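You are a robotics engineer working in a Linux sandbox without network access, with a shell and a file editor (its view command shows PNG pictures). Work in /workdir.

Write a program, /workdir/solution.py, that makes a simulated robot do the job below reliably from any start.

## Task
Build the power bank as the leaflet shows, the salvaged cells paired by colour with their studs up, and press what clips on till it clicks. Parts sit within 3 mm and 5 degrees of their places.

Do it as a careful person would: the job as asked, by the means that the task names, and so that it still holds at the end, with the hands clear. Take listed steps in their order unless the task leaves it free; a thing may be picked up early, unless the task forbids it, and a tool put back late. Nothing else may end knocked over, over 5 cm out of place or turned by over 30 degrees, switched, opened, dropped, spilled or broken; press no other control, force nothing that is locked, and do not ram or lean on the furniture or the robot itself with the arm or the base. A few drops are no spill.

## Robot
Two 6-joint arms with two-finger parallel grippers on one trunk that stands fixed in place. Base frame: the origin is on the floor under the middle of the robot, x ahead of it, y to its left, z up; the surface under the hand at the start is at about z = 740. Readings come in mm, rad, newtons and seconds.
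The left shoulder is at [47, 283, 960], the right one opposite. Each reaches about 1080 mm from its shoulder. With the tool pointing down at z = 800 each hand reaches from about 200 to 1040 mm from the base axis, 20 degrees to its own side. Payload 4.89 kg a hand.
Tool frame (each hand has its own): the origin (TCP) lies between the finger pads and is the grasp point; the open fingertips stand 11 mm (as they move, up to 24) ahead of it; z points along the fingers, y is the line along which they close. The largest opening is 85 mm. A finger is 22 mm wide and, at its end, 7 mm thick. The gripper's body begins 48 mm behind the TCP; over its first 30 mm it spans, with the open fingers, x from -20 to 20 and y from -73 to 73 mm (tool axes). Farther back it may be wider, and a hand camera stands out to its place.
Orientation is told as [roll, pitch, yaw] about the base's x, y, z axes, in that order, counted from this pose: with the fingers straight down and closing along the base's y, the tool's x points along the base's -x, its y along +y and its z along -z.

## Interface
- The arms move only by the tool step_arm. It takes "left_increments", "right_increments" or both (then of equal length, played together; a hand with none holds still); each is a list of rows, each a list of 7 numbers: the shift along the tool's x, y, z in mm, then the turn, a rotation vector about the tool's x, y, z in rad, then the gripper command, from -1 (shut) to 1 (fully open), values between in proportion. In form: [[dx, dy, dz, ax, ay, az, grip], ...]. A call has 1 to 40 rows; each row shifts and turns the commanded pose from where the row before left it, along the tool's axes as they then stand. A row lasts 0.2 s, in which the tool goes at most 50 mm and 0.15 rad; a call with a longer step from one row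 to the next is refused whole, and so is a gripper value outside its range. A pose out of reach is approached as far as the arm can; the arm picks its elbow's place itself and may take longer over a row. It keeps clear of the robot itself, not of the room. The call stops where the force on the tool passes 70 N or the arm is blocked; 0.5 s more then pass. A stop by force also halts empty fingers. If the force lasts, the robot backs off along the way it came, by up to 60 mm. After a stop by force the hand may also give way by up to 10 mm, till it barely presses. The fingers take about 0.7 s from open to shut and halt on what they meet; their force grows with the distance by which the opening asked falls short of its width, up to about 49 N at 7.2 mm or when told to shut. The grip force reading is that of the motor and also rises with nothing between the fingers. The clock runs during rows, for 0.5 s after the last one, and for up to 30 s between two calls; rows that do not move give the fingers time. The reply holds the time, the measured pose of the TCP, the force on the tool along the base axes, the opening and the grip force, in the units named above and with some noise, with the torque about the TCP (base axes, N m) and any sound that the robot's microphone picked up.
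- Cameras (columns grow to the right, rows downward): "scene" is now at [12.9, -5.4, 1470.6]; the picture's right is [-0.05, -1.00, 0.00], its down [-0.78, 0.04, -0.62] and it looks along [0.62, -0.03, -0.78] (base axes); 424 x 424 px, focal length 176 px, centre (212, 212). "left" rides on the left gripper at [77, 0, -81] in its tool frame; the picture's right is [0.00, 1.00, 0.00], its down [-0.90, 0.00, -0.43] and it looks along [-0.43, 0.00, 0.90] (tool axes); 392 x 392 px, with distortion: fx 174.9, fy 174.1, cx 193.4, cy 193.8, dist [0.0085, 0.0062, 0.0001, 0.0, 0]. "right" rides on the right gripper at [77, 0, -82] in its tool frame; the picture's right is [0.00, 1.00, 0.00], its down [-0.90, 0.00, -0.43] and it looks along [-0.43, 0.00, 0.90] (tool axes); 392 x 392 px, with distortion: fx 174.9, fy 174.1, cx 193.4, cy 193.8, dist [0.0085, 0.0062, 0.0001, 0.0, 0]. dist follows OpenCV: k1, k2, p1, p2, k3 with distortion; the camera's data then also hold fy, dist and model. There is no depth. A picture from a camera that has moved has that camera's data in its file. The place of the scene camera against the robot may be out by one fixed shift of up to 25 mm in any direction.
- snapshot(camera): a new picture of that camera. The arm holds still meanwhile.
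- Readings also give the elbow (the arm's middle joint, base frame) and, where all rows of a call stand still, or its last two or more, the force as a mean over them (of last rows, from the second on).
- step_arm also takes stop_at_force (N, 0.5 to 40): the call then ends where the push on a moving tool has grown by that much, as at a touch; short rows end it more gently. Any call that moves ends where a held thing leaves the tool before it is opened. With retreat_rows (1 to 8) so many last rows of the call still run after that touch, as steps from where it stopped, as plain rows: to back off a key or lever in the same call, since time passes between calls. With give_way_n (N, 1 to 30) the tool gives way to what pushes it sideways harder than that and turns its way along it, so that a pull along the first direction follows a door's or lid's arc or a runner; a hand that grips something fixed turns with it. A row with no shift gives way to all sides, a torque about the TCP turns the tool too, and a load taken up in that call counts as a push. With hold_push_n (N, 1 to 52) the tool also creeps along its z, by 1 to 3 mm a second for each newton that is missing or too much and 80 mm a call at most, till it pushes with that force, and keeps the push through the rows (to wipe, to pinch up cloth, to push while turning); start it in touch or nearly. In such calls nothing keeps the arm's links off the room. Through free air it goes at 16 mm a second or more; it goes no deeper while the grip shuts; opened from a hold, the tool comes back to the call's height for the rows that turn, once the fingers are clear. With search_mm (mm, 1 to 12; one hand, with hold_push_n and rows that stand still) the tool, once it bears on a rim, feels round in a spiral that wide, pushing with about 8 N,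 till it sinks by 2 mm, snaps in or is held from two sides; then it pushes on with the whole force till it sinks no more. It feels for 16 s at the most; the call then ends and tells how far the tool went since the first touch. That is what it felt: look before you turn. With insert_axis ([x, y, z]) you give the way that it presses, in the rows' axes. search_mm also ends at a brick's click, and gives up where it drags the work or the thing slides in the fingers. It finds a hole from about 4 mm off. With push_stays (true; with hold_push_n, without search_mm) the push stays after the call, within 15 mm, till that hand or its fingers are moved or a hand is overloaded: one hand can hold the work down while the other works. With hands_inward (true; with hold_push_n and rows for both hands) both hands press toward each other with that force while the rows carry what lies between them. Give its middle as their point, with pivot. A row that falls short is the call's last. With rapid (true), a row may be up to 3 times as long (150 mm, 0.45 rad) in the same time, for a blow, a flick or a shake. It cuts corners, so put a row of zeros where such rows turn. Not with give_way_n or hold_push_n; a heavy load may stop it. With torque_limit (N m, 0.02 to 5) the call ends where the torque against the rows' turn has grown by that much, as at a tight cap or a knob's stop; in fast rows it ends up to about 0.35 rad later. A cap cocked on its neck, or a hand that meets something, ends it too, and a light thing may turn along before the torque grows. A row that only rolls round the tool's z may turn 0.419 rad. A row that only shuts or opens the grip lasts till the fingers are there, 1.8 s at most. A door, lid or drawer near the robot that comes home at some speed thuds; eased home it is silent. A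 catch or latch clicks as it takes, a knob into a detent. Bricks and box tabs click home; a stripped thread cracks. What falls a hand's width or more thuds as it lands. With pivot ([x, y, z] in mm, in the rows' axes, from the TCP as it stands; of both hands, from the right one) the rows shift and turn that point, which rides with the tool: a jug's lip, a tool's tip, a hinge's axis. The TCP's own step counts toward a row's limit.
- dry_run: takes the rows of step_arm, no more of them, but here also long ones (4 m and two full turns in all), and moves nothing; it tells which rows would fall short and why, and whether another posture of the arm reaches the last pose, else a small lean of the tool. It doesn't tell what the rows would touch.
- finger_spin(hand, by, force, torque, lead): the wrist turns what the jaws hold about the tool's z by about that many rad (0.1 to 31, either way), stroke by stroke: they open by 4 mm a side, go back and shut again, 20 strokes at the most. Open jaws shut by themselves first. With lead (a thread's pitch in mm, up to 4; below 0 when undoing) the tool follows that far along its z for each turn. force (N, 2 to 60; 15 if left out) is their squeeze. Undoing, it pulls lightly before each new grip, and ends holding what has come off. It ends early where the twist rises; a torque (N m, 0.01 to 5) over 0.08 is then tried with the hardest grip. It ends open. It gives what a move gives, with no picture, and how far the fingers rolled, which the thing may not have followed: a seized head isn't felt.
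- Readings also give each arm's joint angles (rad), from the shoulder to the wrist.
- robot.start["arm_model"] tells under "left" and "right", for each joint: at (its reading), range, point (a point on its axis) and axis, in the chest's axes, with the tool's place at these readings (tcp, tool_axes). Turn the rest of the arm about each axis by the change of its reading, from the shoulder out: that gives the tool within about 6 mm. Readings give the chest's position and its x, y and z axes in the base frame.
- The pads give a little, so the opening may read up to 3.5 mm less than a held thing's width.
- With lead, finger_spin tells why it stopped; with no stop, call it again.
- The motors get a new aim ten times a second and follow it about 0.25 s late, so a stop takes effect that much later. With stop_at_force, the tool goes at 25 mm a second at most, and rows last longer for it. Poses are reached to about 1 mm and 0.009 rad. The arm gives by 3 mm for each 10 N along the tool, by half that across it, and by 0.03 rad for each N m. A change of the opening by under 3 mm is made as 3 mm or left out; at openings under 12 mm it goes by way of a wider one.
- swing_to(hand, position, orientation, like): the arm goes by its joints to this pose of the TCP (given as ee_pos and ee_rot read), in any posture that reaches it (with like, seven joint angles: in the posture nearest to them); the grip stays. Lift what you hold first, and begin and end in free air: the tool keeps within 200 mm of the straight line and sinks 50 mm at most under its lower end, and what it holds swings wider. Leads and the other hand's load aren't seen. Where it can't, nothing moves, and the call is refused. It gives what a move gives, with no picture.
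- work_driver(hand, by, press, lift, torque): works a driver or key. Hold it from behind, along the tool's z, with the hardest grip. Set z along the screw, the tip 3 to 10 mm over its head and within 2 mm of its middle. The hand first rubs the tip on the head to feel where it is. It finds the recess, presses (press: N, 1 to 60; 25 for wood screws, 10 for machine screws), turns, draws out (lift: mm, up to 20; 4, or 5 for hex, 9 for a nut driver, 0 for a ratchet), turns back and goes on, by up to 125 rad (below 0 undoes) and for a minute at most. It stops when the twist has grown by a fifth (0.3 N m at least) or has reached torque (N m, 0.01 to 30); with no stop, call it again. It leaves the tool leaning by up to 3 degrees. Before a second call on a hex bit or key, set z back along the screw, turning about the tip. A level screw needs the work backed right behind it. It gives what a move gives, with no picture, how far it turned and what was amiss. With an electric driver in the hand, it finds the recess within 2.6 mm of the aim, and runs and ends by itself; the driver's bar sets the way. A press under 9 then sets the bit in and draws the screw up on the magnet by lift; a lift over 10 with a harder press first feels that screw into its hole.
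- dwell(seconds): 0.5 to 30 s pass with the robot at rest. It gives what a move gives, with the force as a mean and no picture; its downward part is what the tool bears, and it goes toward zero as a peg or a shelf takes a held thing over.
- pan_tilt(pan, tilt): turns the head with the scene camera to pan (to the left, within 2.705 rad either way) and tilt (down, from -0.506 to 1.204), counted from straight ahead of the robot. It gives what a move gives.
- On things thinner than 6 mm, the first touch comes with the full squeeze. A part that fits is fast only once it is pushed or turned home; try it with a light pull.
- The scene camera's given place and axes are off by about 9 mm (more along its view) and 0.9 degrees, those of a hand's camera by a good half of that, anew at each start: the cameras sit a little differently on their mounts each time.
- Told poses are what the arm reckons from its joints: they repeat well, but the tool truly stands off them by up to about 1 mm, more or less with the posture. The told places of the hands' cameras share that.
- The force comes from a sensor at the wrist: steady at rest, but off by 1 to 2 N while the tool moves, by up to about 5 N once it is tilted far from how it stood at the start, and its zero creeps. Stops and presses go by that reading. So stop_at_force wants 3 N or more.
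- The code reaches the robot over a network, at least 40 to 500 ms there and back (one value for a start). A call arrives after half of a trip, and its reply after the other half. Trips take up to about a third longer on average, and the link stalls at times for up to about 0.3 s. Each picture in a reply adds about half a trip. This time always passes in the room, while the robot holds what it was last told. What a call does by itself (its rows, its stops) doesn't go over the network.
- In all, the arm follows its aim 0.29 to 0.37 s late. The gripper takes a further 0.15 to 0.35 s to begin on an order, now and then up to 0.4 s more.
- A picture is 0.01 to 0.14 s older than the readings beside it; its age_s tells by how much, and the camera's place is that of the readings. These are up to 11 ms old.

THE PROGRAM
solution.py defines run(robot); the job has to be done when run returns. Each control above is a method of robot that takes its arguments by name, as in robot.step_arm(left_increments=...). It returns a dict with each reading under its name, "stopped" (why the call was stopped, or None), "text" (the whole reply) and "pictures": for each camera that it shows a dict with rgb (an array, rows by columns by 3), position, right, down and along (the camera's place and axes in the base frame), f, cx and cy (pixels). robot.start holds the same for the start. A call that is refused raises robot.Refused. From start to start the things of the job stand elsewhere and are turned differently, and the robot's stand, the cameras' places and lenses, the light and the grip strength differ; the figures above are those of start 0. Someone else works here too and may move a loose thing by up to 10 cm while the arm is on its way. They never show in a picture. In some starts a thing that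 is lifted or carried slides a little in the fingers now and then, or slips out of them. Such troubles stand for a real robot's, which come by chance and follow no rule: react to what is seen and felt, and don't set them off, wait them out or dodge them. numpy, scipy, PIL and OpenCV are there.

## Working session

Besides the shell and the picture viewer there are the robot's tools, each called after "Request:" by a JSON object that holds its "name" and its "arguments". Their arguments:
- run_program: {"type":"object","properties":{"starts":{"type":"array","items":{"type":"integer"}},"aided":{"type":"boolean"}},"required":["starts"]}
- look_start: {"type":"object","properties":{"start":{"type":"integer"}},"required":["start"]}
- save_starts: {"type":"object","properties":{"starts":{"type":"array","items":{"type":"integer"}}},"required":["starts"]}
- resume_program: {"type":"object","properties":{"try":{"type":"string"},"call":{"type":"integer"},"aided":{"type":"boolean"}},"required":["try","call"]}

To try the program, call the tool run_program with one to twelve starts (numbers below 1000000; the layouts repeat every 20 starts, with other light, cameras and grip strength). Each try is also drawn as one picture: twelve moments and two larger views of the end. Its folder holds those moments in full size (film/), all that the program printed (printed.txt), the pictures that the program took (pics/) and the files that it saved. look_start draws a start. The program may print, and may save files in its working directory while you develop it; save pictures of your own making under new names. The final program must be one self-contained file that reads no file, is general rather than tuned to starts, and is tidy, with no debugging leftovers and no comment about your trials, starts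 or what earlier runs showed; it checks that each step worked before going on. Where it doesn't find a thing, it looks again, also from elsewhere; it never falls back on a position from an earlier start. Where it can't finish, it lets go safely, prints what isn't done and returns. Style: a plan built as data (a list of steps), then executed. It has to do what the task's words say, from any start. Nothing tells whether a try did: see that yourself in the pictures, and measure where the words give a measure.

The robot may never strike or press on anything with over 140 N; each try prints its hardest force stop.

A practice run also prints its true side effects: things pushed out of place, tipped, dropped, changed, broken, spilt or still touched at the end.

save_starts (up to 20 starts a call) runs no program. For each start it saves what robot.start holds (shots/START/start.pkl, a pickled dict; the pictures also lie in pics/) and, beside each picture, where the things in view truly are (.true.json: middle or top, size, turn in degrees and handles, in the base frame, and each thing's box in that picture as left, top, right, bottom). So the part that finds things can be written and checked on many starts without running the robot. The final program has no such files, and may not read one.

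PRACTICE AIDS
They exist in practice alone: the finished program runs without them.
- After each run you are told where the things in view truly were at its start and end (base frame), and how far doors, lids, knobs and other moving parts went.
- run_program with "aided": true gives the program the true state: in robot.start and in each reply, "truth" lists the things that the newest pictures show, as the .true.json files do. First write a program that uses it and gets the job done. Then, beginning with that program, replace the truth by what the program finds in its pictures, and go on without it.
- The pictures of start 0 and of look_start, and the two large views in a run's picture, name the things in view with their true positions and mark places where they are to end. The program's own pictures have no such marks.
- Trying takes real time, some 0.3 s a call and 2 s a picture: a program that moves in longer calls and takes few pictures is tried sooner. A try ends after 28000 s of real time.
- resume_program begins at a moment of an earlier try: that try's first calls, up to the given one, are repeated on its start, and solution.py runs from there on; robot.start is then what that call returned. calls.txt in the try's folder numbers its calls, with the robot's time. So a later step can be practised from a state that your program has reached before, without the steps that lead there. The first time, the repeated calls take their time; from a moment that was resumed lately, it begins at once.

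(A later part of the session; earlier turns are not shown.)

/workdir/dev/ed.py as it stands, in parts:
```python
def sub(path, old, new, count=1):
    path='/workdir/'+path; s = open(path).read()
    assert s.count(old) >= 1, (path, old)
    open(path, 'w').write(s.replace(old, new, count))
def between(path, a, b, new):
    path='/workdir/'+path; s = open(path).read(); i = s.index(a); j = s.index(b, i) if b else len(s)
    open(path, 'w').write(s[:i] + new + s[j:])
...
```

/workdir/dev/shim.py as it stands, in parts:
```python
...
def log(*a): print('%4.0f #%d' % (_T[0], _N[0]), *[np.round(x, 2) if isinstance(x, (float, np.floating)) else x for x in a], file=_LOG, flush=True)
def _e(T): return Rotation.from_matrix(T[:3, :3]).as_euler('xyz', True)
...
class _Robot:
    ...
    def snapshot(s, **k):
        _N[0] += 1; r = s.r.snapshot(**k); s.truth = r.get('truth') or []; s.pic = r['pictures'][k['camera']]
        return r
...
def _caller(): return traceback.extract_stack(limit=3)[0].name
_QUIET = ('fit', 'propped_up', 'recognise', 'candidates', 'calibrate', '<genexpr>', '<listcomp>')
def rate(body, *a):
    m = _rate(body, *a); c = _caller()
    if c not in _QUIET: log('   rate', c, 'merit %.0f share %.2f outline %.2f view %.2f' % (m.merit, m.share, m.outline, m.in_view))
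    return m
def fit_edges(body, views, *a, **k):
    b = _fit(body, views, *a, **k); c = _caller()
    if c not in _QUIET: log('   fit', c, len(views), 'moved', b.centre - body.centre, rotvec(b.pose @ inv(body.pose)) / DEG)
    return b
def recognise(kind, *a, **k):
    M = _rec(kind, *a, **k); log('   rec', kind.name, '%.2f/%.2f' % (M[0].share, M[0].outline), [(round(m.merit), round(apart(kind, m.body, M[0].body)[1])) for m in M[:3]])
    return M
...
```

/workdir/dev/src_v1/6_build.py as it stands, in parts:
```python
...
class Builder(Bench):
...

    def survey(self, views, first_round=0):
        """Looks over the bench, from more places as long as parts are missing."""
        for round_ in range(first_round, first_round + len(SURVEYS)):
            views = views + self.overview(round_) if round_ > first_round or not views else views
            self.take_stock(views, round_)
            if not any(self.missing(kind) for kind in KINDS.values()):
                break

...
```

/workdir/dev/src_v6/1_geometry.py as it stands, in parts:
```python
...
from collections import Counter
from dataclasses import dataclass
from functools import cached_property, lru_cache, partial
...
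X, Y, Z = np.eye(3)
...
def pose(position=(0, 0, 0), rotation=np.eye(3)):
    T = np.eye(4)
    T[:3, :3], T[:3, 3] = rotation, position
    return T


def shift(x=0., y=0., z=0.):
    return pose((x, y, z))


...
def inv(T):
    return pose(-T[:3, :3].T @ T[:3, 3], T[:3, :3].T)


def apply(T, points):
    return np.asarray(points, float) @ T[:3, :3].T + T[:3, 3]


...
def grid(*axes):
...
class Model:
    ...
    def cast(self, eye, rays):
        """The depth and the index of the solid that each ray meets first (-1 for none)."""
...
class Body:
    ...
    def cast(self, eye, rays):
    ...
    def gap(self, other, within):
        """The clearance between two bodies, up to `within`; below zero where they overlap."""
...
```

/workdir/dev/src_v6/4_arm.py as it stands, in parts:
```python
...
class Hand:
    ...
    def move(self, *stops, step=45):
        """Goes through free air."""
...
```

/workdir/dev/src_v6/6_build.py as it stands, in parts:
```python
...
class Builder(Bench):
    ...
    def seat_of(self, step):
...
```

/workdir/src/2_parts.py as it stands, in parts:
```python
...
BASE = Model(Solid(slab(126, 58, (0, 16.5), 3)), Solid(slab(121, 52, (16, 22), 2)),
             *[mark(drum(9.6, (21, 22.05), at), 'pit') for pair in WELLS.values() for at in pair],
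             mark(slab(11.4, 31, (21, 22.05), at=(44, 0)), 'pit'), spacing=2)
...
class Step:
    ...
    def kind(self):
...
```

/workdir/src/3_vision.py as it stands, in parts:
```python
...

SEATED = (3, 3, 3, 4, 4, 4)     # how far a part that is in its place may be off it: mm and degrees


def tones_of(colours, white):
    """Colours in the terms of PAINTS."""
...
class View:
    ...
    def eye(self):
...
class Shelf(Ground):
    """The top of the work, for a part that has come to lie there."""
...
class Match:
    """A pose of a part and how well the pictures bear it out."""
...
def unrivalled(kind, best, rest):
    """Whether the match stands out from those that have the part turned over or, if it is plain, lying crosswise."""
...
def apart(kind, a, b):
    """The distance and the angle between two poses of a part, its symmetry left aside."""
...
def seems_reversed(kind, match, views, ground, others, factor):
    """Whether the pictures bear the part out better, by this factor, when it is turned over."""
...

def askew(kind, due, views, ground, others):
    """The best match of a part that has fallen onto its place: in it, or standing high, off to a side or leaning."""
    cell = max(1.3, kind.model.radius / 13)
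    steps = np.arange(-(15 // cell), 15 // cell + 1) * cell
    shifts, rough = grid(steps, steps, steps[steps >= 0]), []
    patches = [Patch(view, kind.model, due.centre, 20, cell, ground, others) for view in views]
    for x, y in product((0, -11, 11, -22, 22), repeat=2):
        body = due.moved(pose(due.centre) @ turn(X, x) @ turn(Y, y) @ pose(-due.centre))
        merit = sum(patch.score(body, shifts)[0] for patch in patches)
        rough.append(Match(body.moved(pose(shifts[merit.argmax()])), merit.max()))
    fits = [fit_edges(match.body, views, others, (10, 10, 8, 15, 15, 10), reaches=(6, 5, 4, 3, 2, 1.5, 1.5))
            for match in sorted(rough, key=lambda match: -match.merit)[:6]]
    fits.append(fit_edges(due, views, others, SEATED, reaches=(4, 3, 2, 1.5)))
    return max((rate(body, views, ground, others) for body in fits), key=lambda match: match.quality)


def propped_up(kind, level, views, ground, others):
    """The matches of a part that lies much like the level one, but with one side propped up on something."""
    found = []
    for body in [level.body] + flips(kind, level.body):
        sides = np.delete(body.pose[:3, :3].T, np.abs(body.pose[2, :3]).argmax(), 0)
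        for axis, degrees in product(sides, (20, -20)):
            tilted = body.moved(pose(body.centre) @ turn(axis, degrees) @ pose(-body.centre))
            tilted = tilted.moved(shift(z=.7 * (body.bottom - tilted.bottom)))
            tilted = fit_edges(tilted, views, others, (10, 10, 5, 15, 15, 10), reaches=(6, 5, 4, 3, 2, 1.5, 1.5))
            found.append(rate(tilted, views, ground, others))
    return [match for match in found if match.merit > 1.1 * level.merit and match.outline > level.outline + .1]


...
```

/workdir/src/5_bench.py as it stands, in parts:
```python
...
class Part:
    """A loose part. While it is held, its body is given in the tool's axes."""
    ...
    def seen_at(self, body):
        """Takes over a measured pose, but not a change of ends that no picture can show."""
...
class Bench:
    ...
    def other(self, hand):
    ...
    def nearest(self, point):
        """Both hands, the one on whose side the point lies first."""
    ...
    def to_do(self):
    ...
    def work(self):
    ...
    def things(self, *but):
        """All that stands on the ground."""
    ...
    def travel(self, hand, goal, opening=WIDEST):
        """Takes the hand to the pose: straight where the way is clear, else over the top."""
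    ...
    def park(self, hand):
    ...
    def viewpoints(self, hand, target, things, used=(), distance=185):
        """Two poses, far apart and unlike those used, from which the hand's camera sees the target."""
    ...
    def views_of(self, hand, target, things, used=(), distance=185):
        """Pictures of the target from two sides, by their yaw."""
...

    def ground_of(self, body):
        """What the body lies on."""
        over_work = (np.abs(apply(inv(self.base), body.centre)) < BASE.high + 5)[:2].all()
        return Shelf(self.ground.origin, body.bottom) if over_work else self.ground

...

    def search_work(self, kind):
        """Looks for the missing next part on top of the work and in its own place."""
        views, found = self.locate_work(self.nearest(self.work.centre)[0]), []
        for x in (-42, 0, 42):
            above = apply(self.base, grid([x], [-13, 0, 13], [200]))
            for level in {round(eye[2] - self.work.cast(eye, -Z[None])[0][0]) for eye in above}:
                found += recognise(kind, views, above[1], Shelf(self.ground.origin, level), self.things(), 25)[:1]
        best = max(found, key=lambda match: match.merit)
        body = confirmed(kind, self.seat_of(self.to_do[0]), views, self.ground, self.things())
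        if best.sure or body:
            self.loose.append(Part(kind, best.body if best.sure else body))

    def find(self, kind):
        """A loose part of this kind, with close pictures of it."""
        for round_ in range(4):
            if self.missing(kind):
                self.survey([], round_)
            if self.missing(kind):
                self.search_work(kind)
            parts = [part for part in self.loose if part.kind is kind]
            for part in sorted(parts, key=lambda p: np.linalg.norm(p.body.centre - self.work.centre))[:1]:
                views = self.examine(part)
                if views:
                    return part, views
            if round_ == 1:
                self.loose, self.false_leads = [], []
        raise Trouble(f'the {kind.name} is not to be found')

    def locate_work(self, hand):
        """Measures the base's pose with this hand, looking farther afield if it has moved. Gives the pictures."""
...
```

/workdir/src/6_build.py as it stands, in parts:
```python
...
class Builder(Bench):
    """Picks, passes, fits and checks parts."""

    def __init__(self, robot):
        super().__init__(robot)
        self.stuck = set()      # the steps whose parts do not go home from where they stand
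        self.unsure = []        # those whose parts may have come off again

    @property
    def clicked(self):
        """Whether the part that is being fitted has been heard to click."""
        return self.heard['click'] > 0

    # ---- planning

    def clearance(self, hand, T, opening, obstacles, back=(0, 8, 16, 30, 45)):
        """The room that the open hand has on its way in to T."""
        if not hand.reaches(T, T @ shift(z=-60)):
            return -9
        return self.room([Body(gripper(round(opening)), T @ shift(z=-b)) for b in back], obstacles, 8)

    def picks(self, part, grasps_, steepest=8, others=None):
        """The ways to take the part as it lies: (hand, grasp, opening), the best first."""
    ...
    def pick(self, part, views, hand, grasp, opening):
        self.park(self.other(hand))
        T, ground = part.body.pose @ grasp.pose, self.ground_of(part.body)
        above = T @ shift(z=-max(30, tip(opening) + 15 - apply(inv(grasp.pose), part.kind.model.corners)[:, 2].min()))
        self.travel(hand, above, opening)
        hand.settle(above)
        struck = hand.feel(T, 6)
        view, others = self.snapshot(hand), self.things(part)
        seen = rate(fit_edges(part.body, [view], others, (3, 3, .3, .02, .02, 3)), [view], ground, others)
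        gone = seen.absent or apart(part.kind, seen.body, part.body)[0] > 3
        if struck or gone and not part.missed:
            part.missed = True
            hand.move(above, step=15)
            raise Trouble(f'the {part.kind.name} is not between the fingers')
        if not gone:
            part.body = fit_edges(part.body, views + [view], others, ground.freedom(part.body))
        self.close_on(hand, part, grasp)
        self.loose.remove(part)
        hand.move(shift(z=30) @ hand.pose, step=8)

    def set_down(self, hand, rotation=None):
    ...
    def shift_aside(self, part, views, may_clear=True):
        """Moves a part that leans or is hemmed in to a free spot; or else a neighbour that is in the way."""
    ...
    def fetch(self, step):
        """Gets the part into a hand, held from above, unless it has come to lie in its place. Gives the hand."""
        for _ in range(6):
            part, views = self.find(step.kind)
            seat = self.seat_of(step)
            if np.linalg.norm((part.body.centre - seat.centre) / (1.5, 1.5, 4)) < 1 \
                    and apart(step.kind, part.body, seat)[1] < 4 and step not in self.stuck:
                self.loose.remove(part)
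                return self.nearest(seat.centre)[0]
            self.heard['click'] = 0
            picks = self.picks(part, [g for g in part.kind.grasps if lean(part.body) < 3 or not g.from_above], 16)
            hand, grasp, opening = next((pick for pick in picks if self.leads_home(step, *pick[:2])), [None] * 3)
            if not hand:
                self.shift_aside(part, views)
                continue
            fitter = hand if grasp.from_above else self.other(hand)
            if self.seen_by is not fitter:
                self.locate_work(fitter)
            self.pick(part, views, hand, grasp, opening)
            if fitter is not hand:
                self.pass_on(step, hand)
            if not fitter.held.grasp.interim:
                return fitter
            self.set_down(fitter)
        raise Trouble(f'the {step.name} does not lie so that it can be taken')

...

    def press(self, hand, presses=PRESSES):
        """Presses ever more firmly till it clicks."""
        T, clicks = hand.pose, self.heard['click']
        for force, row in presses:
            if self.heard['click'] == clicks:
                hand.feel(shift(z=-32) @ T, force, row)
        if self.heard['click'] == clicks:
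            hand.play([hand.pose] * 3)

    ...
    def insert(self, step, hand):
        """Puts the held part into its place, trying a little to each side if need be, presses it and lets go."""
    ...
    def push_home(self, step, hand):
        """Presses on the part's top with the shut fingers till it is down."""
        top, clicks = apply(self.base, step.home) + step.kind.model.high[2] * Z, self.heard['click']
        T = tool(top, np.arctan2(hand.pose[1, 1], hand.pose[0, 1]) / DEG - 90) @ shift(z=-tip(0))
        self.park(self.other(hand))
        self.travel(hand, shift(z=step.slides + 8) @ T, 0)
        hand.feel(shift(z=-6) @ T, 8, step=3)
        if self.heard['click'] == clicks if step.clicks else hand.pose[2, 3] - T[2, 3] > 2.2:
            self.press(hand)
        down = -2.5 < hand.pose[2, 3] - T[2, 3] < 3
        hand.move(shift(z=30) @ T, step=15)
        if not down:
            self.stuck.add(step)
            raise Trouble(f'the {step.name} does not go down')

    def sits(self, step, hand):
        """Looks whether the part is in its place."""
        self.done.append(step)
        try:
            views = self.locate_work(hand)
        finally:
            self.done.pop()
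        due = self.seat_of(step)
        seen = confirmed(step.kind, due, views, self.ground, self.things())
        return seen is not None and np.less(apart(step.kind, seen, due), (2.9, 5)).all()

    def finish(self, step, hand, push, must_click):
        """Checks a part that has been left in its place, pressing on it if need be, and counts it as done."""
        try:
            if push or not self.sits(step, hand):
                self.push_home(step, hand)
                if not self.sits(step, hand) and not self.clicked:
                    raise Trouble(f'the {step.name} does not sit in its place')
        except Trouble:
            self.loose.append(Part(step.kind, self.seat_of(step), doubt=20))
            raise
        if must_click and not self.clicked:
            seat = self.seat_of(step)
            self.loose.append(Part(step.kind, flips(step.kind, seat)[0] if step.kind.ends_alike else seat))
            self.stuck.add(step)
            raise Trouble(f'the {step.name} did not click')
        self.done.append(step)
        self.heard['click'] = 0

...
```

```bash
cd /workdir; python3 - <<'E'
import sys; sys.path.insert(0,'dev')
from ed import *
between(V,'    fits = [fit_edges(match.body, views, others, (10, 10, 8','\n\ndef propped_up(','''    fits = [rate(fit_edges(match.body, views, others, (10, 10, 8, 15, 15, 10), reaches=(6, 5, 4, 3, 2, 1.5, 1.5)),
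                 views, ground, others) for match in sorted(rough, key=lambda match: -match.merit)[:6]]
    best, level = max(fits, key=lambda match: match.quality), seated(due, views, ground, others)
    return best if best.quality > level.quality + .1 else level
''')
sub(V,'''SEATED = (3, 3, 3, 4, 4, 4)     # how far a part that is in its place may be off it: mm and degrees


''','')
sub(V,'def askew(','''def seated(due, views, ground, others):
    """The match of a part that should be in its place."""
    return rate(fit_edges(due, views, others, (3, 3, 3, 4, 4, 4), reaches=(4, 3, 2, 1.5)), views, ground, others)


def askew(''')
sub(V,'''    @property
    def absent(self):''','''    @property
    def likely(self):
        """Good enough where the part is expected; the work shades its colours there."""
        return self.quality > .45

    @property
    def absent(self):''')
between(B,'    def ground_of(','    def survey(','''    def on_work(self, body):
        return (np.abs(apply(inv(self.base), body.centre)) < BASE.high + 5)[:2].all()

    def ground_of(self, body):
        """What the body lies on."""
        return Shelf(self.ground.origin, body.bottom) if self.on_work(body) else self.ground

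    def around(self, part):
        """The things that may hide the part."""
        return self.things(part, 'work') if part.kind.hollow and self.on_work(part.body) else self.things(part)

    def examine(self, part):
        """Looks at a part and its neighbours from close by. Gives the pictures, or none if it is not there."""
        spot, others, ground = part.body.centre, self.around(part), self.ground_of(part.body)
        hand = max(self.nearest(spot), key=lambda h: len(self.viewpoints(h, spot, others)))
        views, best = {}, Match(part.body, 0)
        for _ in range(2):
            views |= self.views_of(hand, spot, others, views)
            if views:
                best, *rest = recognise(part.kind, list(views.values()), spot, ground, others, part.doubt)
                if len(views) > 1 and best.sure and unrivalled(part.kind, best, rest):
                    break
        views, found = list(views.values()), best.sure
        if views and self.on_work(part.body) and part.kind is self.to_do[0].kind:
            fallen = askew(part.kind, self.seat_of(self.to_do[0]), views, ground, others)
            if fallen.likely and (not found or fallen.quality > best.quality + .15):
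                best, found = fallen, True
        if not found:
            self.loose.remove(part)
            self.false_leads.append(part)
            return []
        part.seen_at(best.body)
        part.quality, part.doubt = 1., 12.
        for neighbour in self.loose:
            if neighbour is not part and part.body.gap(neighbour.body, 50) < 50:
                match = recognise(neighbour.kind, views, neighbour.body.centre, self.ground, self.things(neighbour))[0]
                if match.sure:
                    neighbour.seen_at(match.body)
        return views

''')
between(B,'    def search_work(','    def find(self','''    def search_work(self, kind):
        """Looks for the next part, which is missing, on top of the work. Failing that, its place is the next lead."""
        lead, found = Part(kind, self.seat_of(self.to_do[0]), doubt=30), []
        if not kind.hollow:
            views = self.locate_work(self.nearest(self.work.centre)[0])
            for x in (-42, 0, 42):
                above = apply(self.base, grid([x], [-13, 0, 13], [200]))
                for level in {round(eye[2] - self.work.cast(eye, -Z[None])[0][0]) for eye in above}:
                    found += recognise(kind, views, above[1], Shelf(self.ground.origin, level), self.things(), 25)[:1]
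        best = max(found, key=lambda match: match.merit, default=Match(lead.body, 0))
        self.loose.append(Part(kind, best.body) if best.sure else lead)

''')
between(U,'    def sits(','    def finish(','''    def sits(self, step, hand):
        """Looks whether the part is in its place."""
        with self.counted_in(step):
            views = self.locate_work(hand)
        due, others = self.seat_of(step), self.things()
        match = seated(due, views, self.ground, others)
        off, turned = apart(step.kind, match.body, due)
        return off < 2.9 and turned < 5 and match.likely \\
            and not seems_reversed(step.kind, match, views, self.ground, others, 1.15)

''')
sub(U,'''    def press(self''','''    @contextmanager
    def counted_in(self, step):
        """Counts the part as a piece of the work meanwhile."""
        self.done.append(step)
        try:
            yield
        finally:
            self.done.pop()

    def press(self''')
sub(G,'from dataclasses','from contextlib import contextmanager\nfrom dataclasses')
sub(U,'''        self.park(self.other(hand))
        self.travel(hand, shift(z=step.slides + 8) @ T, 0)
''','''        with self.counted_in(step):
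            self.park(self.other(hand))
            self.travel(hand, shift(z=step.slides + 8) @ T, 0)
''')
sub(U,'''        down = -2.5 < hand.pose[2, 3] - T[2, 3] < 3
''','''        down = -2.5 < hand.pose[2, 3] - T[2, 3] < 3 or step.clicks and self.heard['click'] > clicks
''')
sub(U,'''        view, others = self.snapshot(hand), self.things(part)
''','''        view, others = self.snapshot(hand), self.around(part)
''')
sub(U,'''        hand.move(shift(z=30) @ hand.pose, step=8)
''','''        lift = self.work.top + 10 - part.body.bottom if self.on_work(part.body) else 0
        hand.move(shift(z=max(30, lift)) @ hand.pose, step=8)
''')
sub(U,'''            if not hand:
                self.shift_aside(part, views)''','''            if not hand or part.kind.hollow and self.on_work(part.body):
                self.shift_aside(part, views)''')
E
sed -i "s/'propped_up',/'propped_up', 'askew',/" dev/shim.py
cat >> dev/shim.py <<'E'
_askew = askew
def askew(kind, *a):
    m = _askew(kind, *a); log('   askew', kind.name, '%.2f/%.2f' % (m.share, m.outline), m.body.centre, _e(m.body.pose))
    return m
E
sed -n '/def free_hands/,/def build/p' src/6_build.py; sed -n '/def gap/,/^def \|^class /p' src/1_geometry.py; ./fk | tail -2; grep -n "def restore" -A25 dev/*.py | head -60
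```

```text
    def free_hands(self):
        """Draws the hands up and lays down what they still hold."""
        for hand in self.hands:
            if hand.held and not hand.holds:
                fallen, seat = hand.bodies()[1], self.seat_of(self.to_do[0])
                lying = self.ground.lay(fallen.model, levelled(fallen), fallen.centre)
                if fallen.model is seat.model and np.linalg.norm((fallen.centre - seat.centre)[:2]) < 40:
                    lying = seat
                self.loose.append(Part(hand.held.kind, lying, doubt=30))
                hand.held = None
            if hand.pose[2, 3] < 900:
                hand.move(shift(z=50) @ hand.pose, step=15)
        for hand in self.hands:
            if hand.held:
                self.park(self.other(hand))
                self.set_down(hand)

    def build(self):
    def gap(self, other, within):
        """The clearance between two bodies, up to `within`; below zero where they overlap."""
        if max(*(self.bounds[0] - other.bounds[1]), *(other.bounds[0] - self.bounds[1])) >= within:
            return within
        into = inv(other.pose) @ self.pose
        return min(other.model.distance(apply(into, self.model.skin), within),
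                   self.model.distance(apply(inv(into), other.model.skin), within))
18 15 calls 256 rows 2186 pics 110 4s 
19 15 calls 282 rows 2372 pics 120 12s shift_aside:board | shift_aside:display
dev/rs.py:3:def restore(robot, run, start, n):
dev/rs.py-4-    """the Builder as it was at call n of an earlier try"""
dev/rs.py-5-    S0 = pickle.load(open('/workdir/shots/%d/start.pkl' % (start % 20), 'rb')); st = dict(S0); st.update(robot.start); st['arm_model'] = S0['arm_model']
dev/rs.py-6-    R = _Robot(robot); R.start = st; B = Builder(R); _N[0] = n
dev/rs.py-7-    S = [d for d in pickle.load(open('/workdir/runs/%s/shots.pkl' % run, 'rb')) if d['n'] <= n]
dev/rs.py-8-    for h in B.hands:
dev/rs.py-9-        d = [d for d in S if d['side'] == h.side][-1]; h.mount, h.white, h.tint = d['mount'], d['white'], d.get('tint', np.zeros(3))
dev/rs.py-10-    d = S[-1]; B.base = d['base']; B.ground = Ground(d['origin']); B.done = list(PLAN[:d['done']])
dev/rs.py-11-    B.fixed = [Body(model, pose(B.ground.origin)) for model in (*NESTS, LEAFLET, OTHER_WORK)]
dev/rs.py-12-    B.loose = [Part(KINDS[k], Body(KINDS[k].model, T)) for k, T in d['loose']]
dev/rs.py-13-    return B
```

```bash
cd /workdir && ls -la src dev && wc -l src/*
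```

```text
dev:
total 695436
drwxr-xr-x  7 agent agent      4096 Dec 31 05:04 .
drwxr-xr-x 10 agent agent      4096 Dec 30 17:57 ..
-rw-r--r--  1 agent agent       457 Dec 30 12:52 M0.pkl
-rw-r--r--  1 agent agent       719 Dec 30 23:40 dbg.py
-rw-r--r--  1 agent agent      1125 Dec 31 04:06 drop.py
-rw-r--r--  1 agent agent      1253 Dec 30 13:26 e1.py
-rw-r--r--  1 agent agent       849 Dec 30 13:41 e2.py
-rw-r--r--  1 agent agent      2318 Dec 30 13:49 e3.py
-rw-r--r--  1 agent agent       471 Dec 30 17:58 ed.py
-rw-r--r--  1 agent agent 413431674 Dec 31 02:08 exs.pkl
-rw-r--r--  1 agent agent       773 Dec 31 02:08 exs.py
-rw-r--r--  1 agent agent      1425 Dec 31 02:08 ext.py
-rw-r--r--  1 agent agent      1090 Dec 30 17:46 f1.py
-rw-r--r--  1 agent agent       684 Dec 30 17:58 f2.py
-rw-r--r--  1 agent agent      4290 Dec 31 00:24 fake.py
-rw-r--r--  1 agent agent      4498 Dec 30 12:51 geo.py
-rw-r--r--  1 agent agent       772 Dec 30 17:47 h1.py
-rw-r--r--  1 agent agent      1318 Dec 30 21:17 h2.py
-rw-r--r--  1 agent agent       909 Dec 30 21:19 h3.py
-rw-r--r--  1 agent agent      1451 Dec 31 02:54 inner.py
-rw-r--r--  1 agent agent      1301 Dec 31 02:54 inner2.py
-rw-r--r--  1 agent agent       711 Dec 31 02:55 inner3.py
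-rw-r--r--  1 agent agent      1371 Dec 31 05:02 land.py
-rw-r--r--  1 agent agent      2171 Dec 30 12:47 lib0.py
-rw-r--r--  1 agent agent      2553 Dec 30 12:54 lib1.py
-rw-r--r--  1 agent agent      1826 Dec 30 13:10 lib2.py
-rw-r--r--  1 agent agent      1000 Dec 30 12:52 m1.py
-rw-r--r--  1 agent agent      2975 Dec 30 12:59 m2.py
-rw-r--r--  1 agent agent      1079 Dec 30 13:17 m3.py
-rw-r--r--  1 agent agent      1423 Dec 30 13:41 m4.py
-rw-r--r--  1 agent agent       700 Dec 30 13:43 m5.py
-rw-r--r--  1 agent agent      1349 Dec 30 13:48 m6.py
-rw-r--r--  1 agent agent       308 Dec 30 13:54 m7.py
-rw-r--r--  1 agent agent       850 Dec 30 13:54 m8.py
-rw-r--r--  1 agent agent       946 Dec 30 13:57 m9.py
-rw-r--r--  1 agent agent      3780 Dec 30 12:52 meas.py
-rw-r--r--  1 agent agent      3707 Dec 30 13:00 measlib.py
-rw-r--r--  1 agent agent       532 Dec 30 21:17 mv.py
-rw-r--r--  1 agent agent      1628 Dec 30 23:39 odd.py
-rw-r--r--  1 agent agent      2161 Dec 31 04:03 off.py
-rw-r--r--  1 agent agent      1453 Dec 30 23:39 opp.py
-rw-r--r--  1 agent agent      1056 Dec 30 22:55 p1.py
-rw-r--r--  1 agent agent       690 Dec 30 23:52 q1.py
-rw-r--r--  1 agent agent       805 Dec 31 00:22 q2.py
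-rw-r--r--  1 agent agent       726 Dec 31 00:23 q3.py
-rw-r--r--  1 agent agent      1596 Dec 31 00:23 q4.py
-rw-r--r--  1 agent agent       864 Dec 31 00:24 q5.py
-rw-r--r--  1 agent agent  59460711 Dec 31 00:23 round.pkl
-rw-r--r--  1 agent agent       849 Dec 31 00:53 rs.py
-rw-r--r--  1 agent agent       725 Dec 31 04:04 seq.py
-rw-r--r--  1 agent agent      5633 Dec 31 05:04 shim.py
-rw-r--r--  1 agent agent      1051 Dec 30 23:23 sits.py
-rw-r--r--  1 agent agent      1021 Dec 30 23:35 slips.py
-rw-r--r--  1 agent agent     87529 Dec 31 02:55 solution_030.py
drwxr-xr-x  2 agent agent      4096 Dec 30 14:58 src_v1
drwxr-xr-x  2 agent agent      4096 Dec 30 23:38 src_v3
drwxr-xr-x  2 agent agent      4096 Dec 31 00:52 src_v4
drwxr-xr-x  2 agent agent      4096 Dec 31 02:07 src_v5
drwxr-xr-x  2 agent agent      4096 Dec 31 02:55 src_v6
-rw-r--r--  1 agent agent      1639 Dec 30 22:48 st.py
-rw-r--r--  1 agent agent 238786646 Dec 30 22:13 stock.pkl
-rw-r--r--  1 agent agent       976 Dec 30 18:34 sum.py
-rw-r--r--  1 agent agent       636 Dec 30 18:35 sum2.py
-rw-r--r--  1 agent agent      1084 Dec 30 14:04 t1.py
-rw-r--r--  1 agent agent       161 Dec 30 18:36 t10.py
-rw-r--r--  1 agent agent       825 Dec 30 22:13 t11.py
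-rw-r--r--  1 agent agent      1392 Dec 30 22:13 t12.py
-rw-r--r--  1 agent agent       663 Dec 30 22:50 t13.py
-rw-r--r--  1 agent agent      2145 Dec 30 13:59 t2.py
-rw-r--r--  1 agent agent      1231 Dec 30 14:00 t3.py
-rw-r--r--  1 agent agent      1160 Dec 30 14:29 t4.py
-rw-r--r--  1 agent agent       552 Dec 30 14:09 t5.py
-rw-r--r--  1 agent agent      1177 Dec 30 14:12 t6.py
-rw-r--r--  1 agent agent       919 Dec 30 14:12 t7.py
-rw-r--r--  1 agent agent       865 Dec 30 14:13 t8.py
-rw-r--r--  1 agent agent      1389 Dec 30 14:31 t9.py
-rw-r--r--  1 agent agent      3472 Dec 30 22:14 tl.py
-rw-r--r--  1 agent agent       294 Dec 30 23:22 tz.py
-rw-r--r--  1 agent agent      1181 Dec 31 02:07 ver.py
-rw-r--r--  1 agent agent      1165 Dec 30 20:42 x1.py
-rw-r--r--  1 agent agent       651 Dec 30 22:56 x2.py
-rw-r--r--  1 agent agent      2350 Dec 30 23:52 x3.py
-rw-r--r--  1 agent agent      2472 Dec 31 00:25 x4.py
-rw-r--r--  1 agent agent       614 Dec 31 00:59 x5.py
-rw-r--r--  1 agent agent      1161 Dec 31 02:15 x6.py

src:
total 104
drwxr-xr-x  2 agent agent  4096 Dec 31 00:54 .
drwxr-xr-x 10 agent agent  4096 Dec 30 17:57 ..
-rw-r--r--  1 agent agent  7363 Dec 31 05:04 1_geometry.py
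-rw-r--r--  1 agent agent  9590 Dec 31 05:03 2_parts.py
-rw-r--r--  1 agent agent 24317 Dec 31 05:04 3_vision.py
-rw-r--r--  1 agent agent  6892 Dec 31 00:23 4_arm.py
-rw-r--r--  1 agent agent 17606 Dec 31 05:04 5_bench.py
-rw-r--r--  1 agent agent 24429 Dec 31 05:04 6_build.py
  202 src/1_geometry.py
  185 src/2_parts.py
  482 src/3_vision.py
  136 src/4_arm.py
  332 src/5_bench.py
  463 src/6_build.py
 1800 total
```

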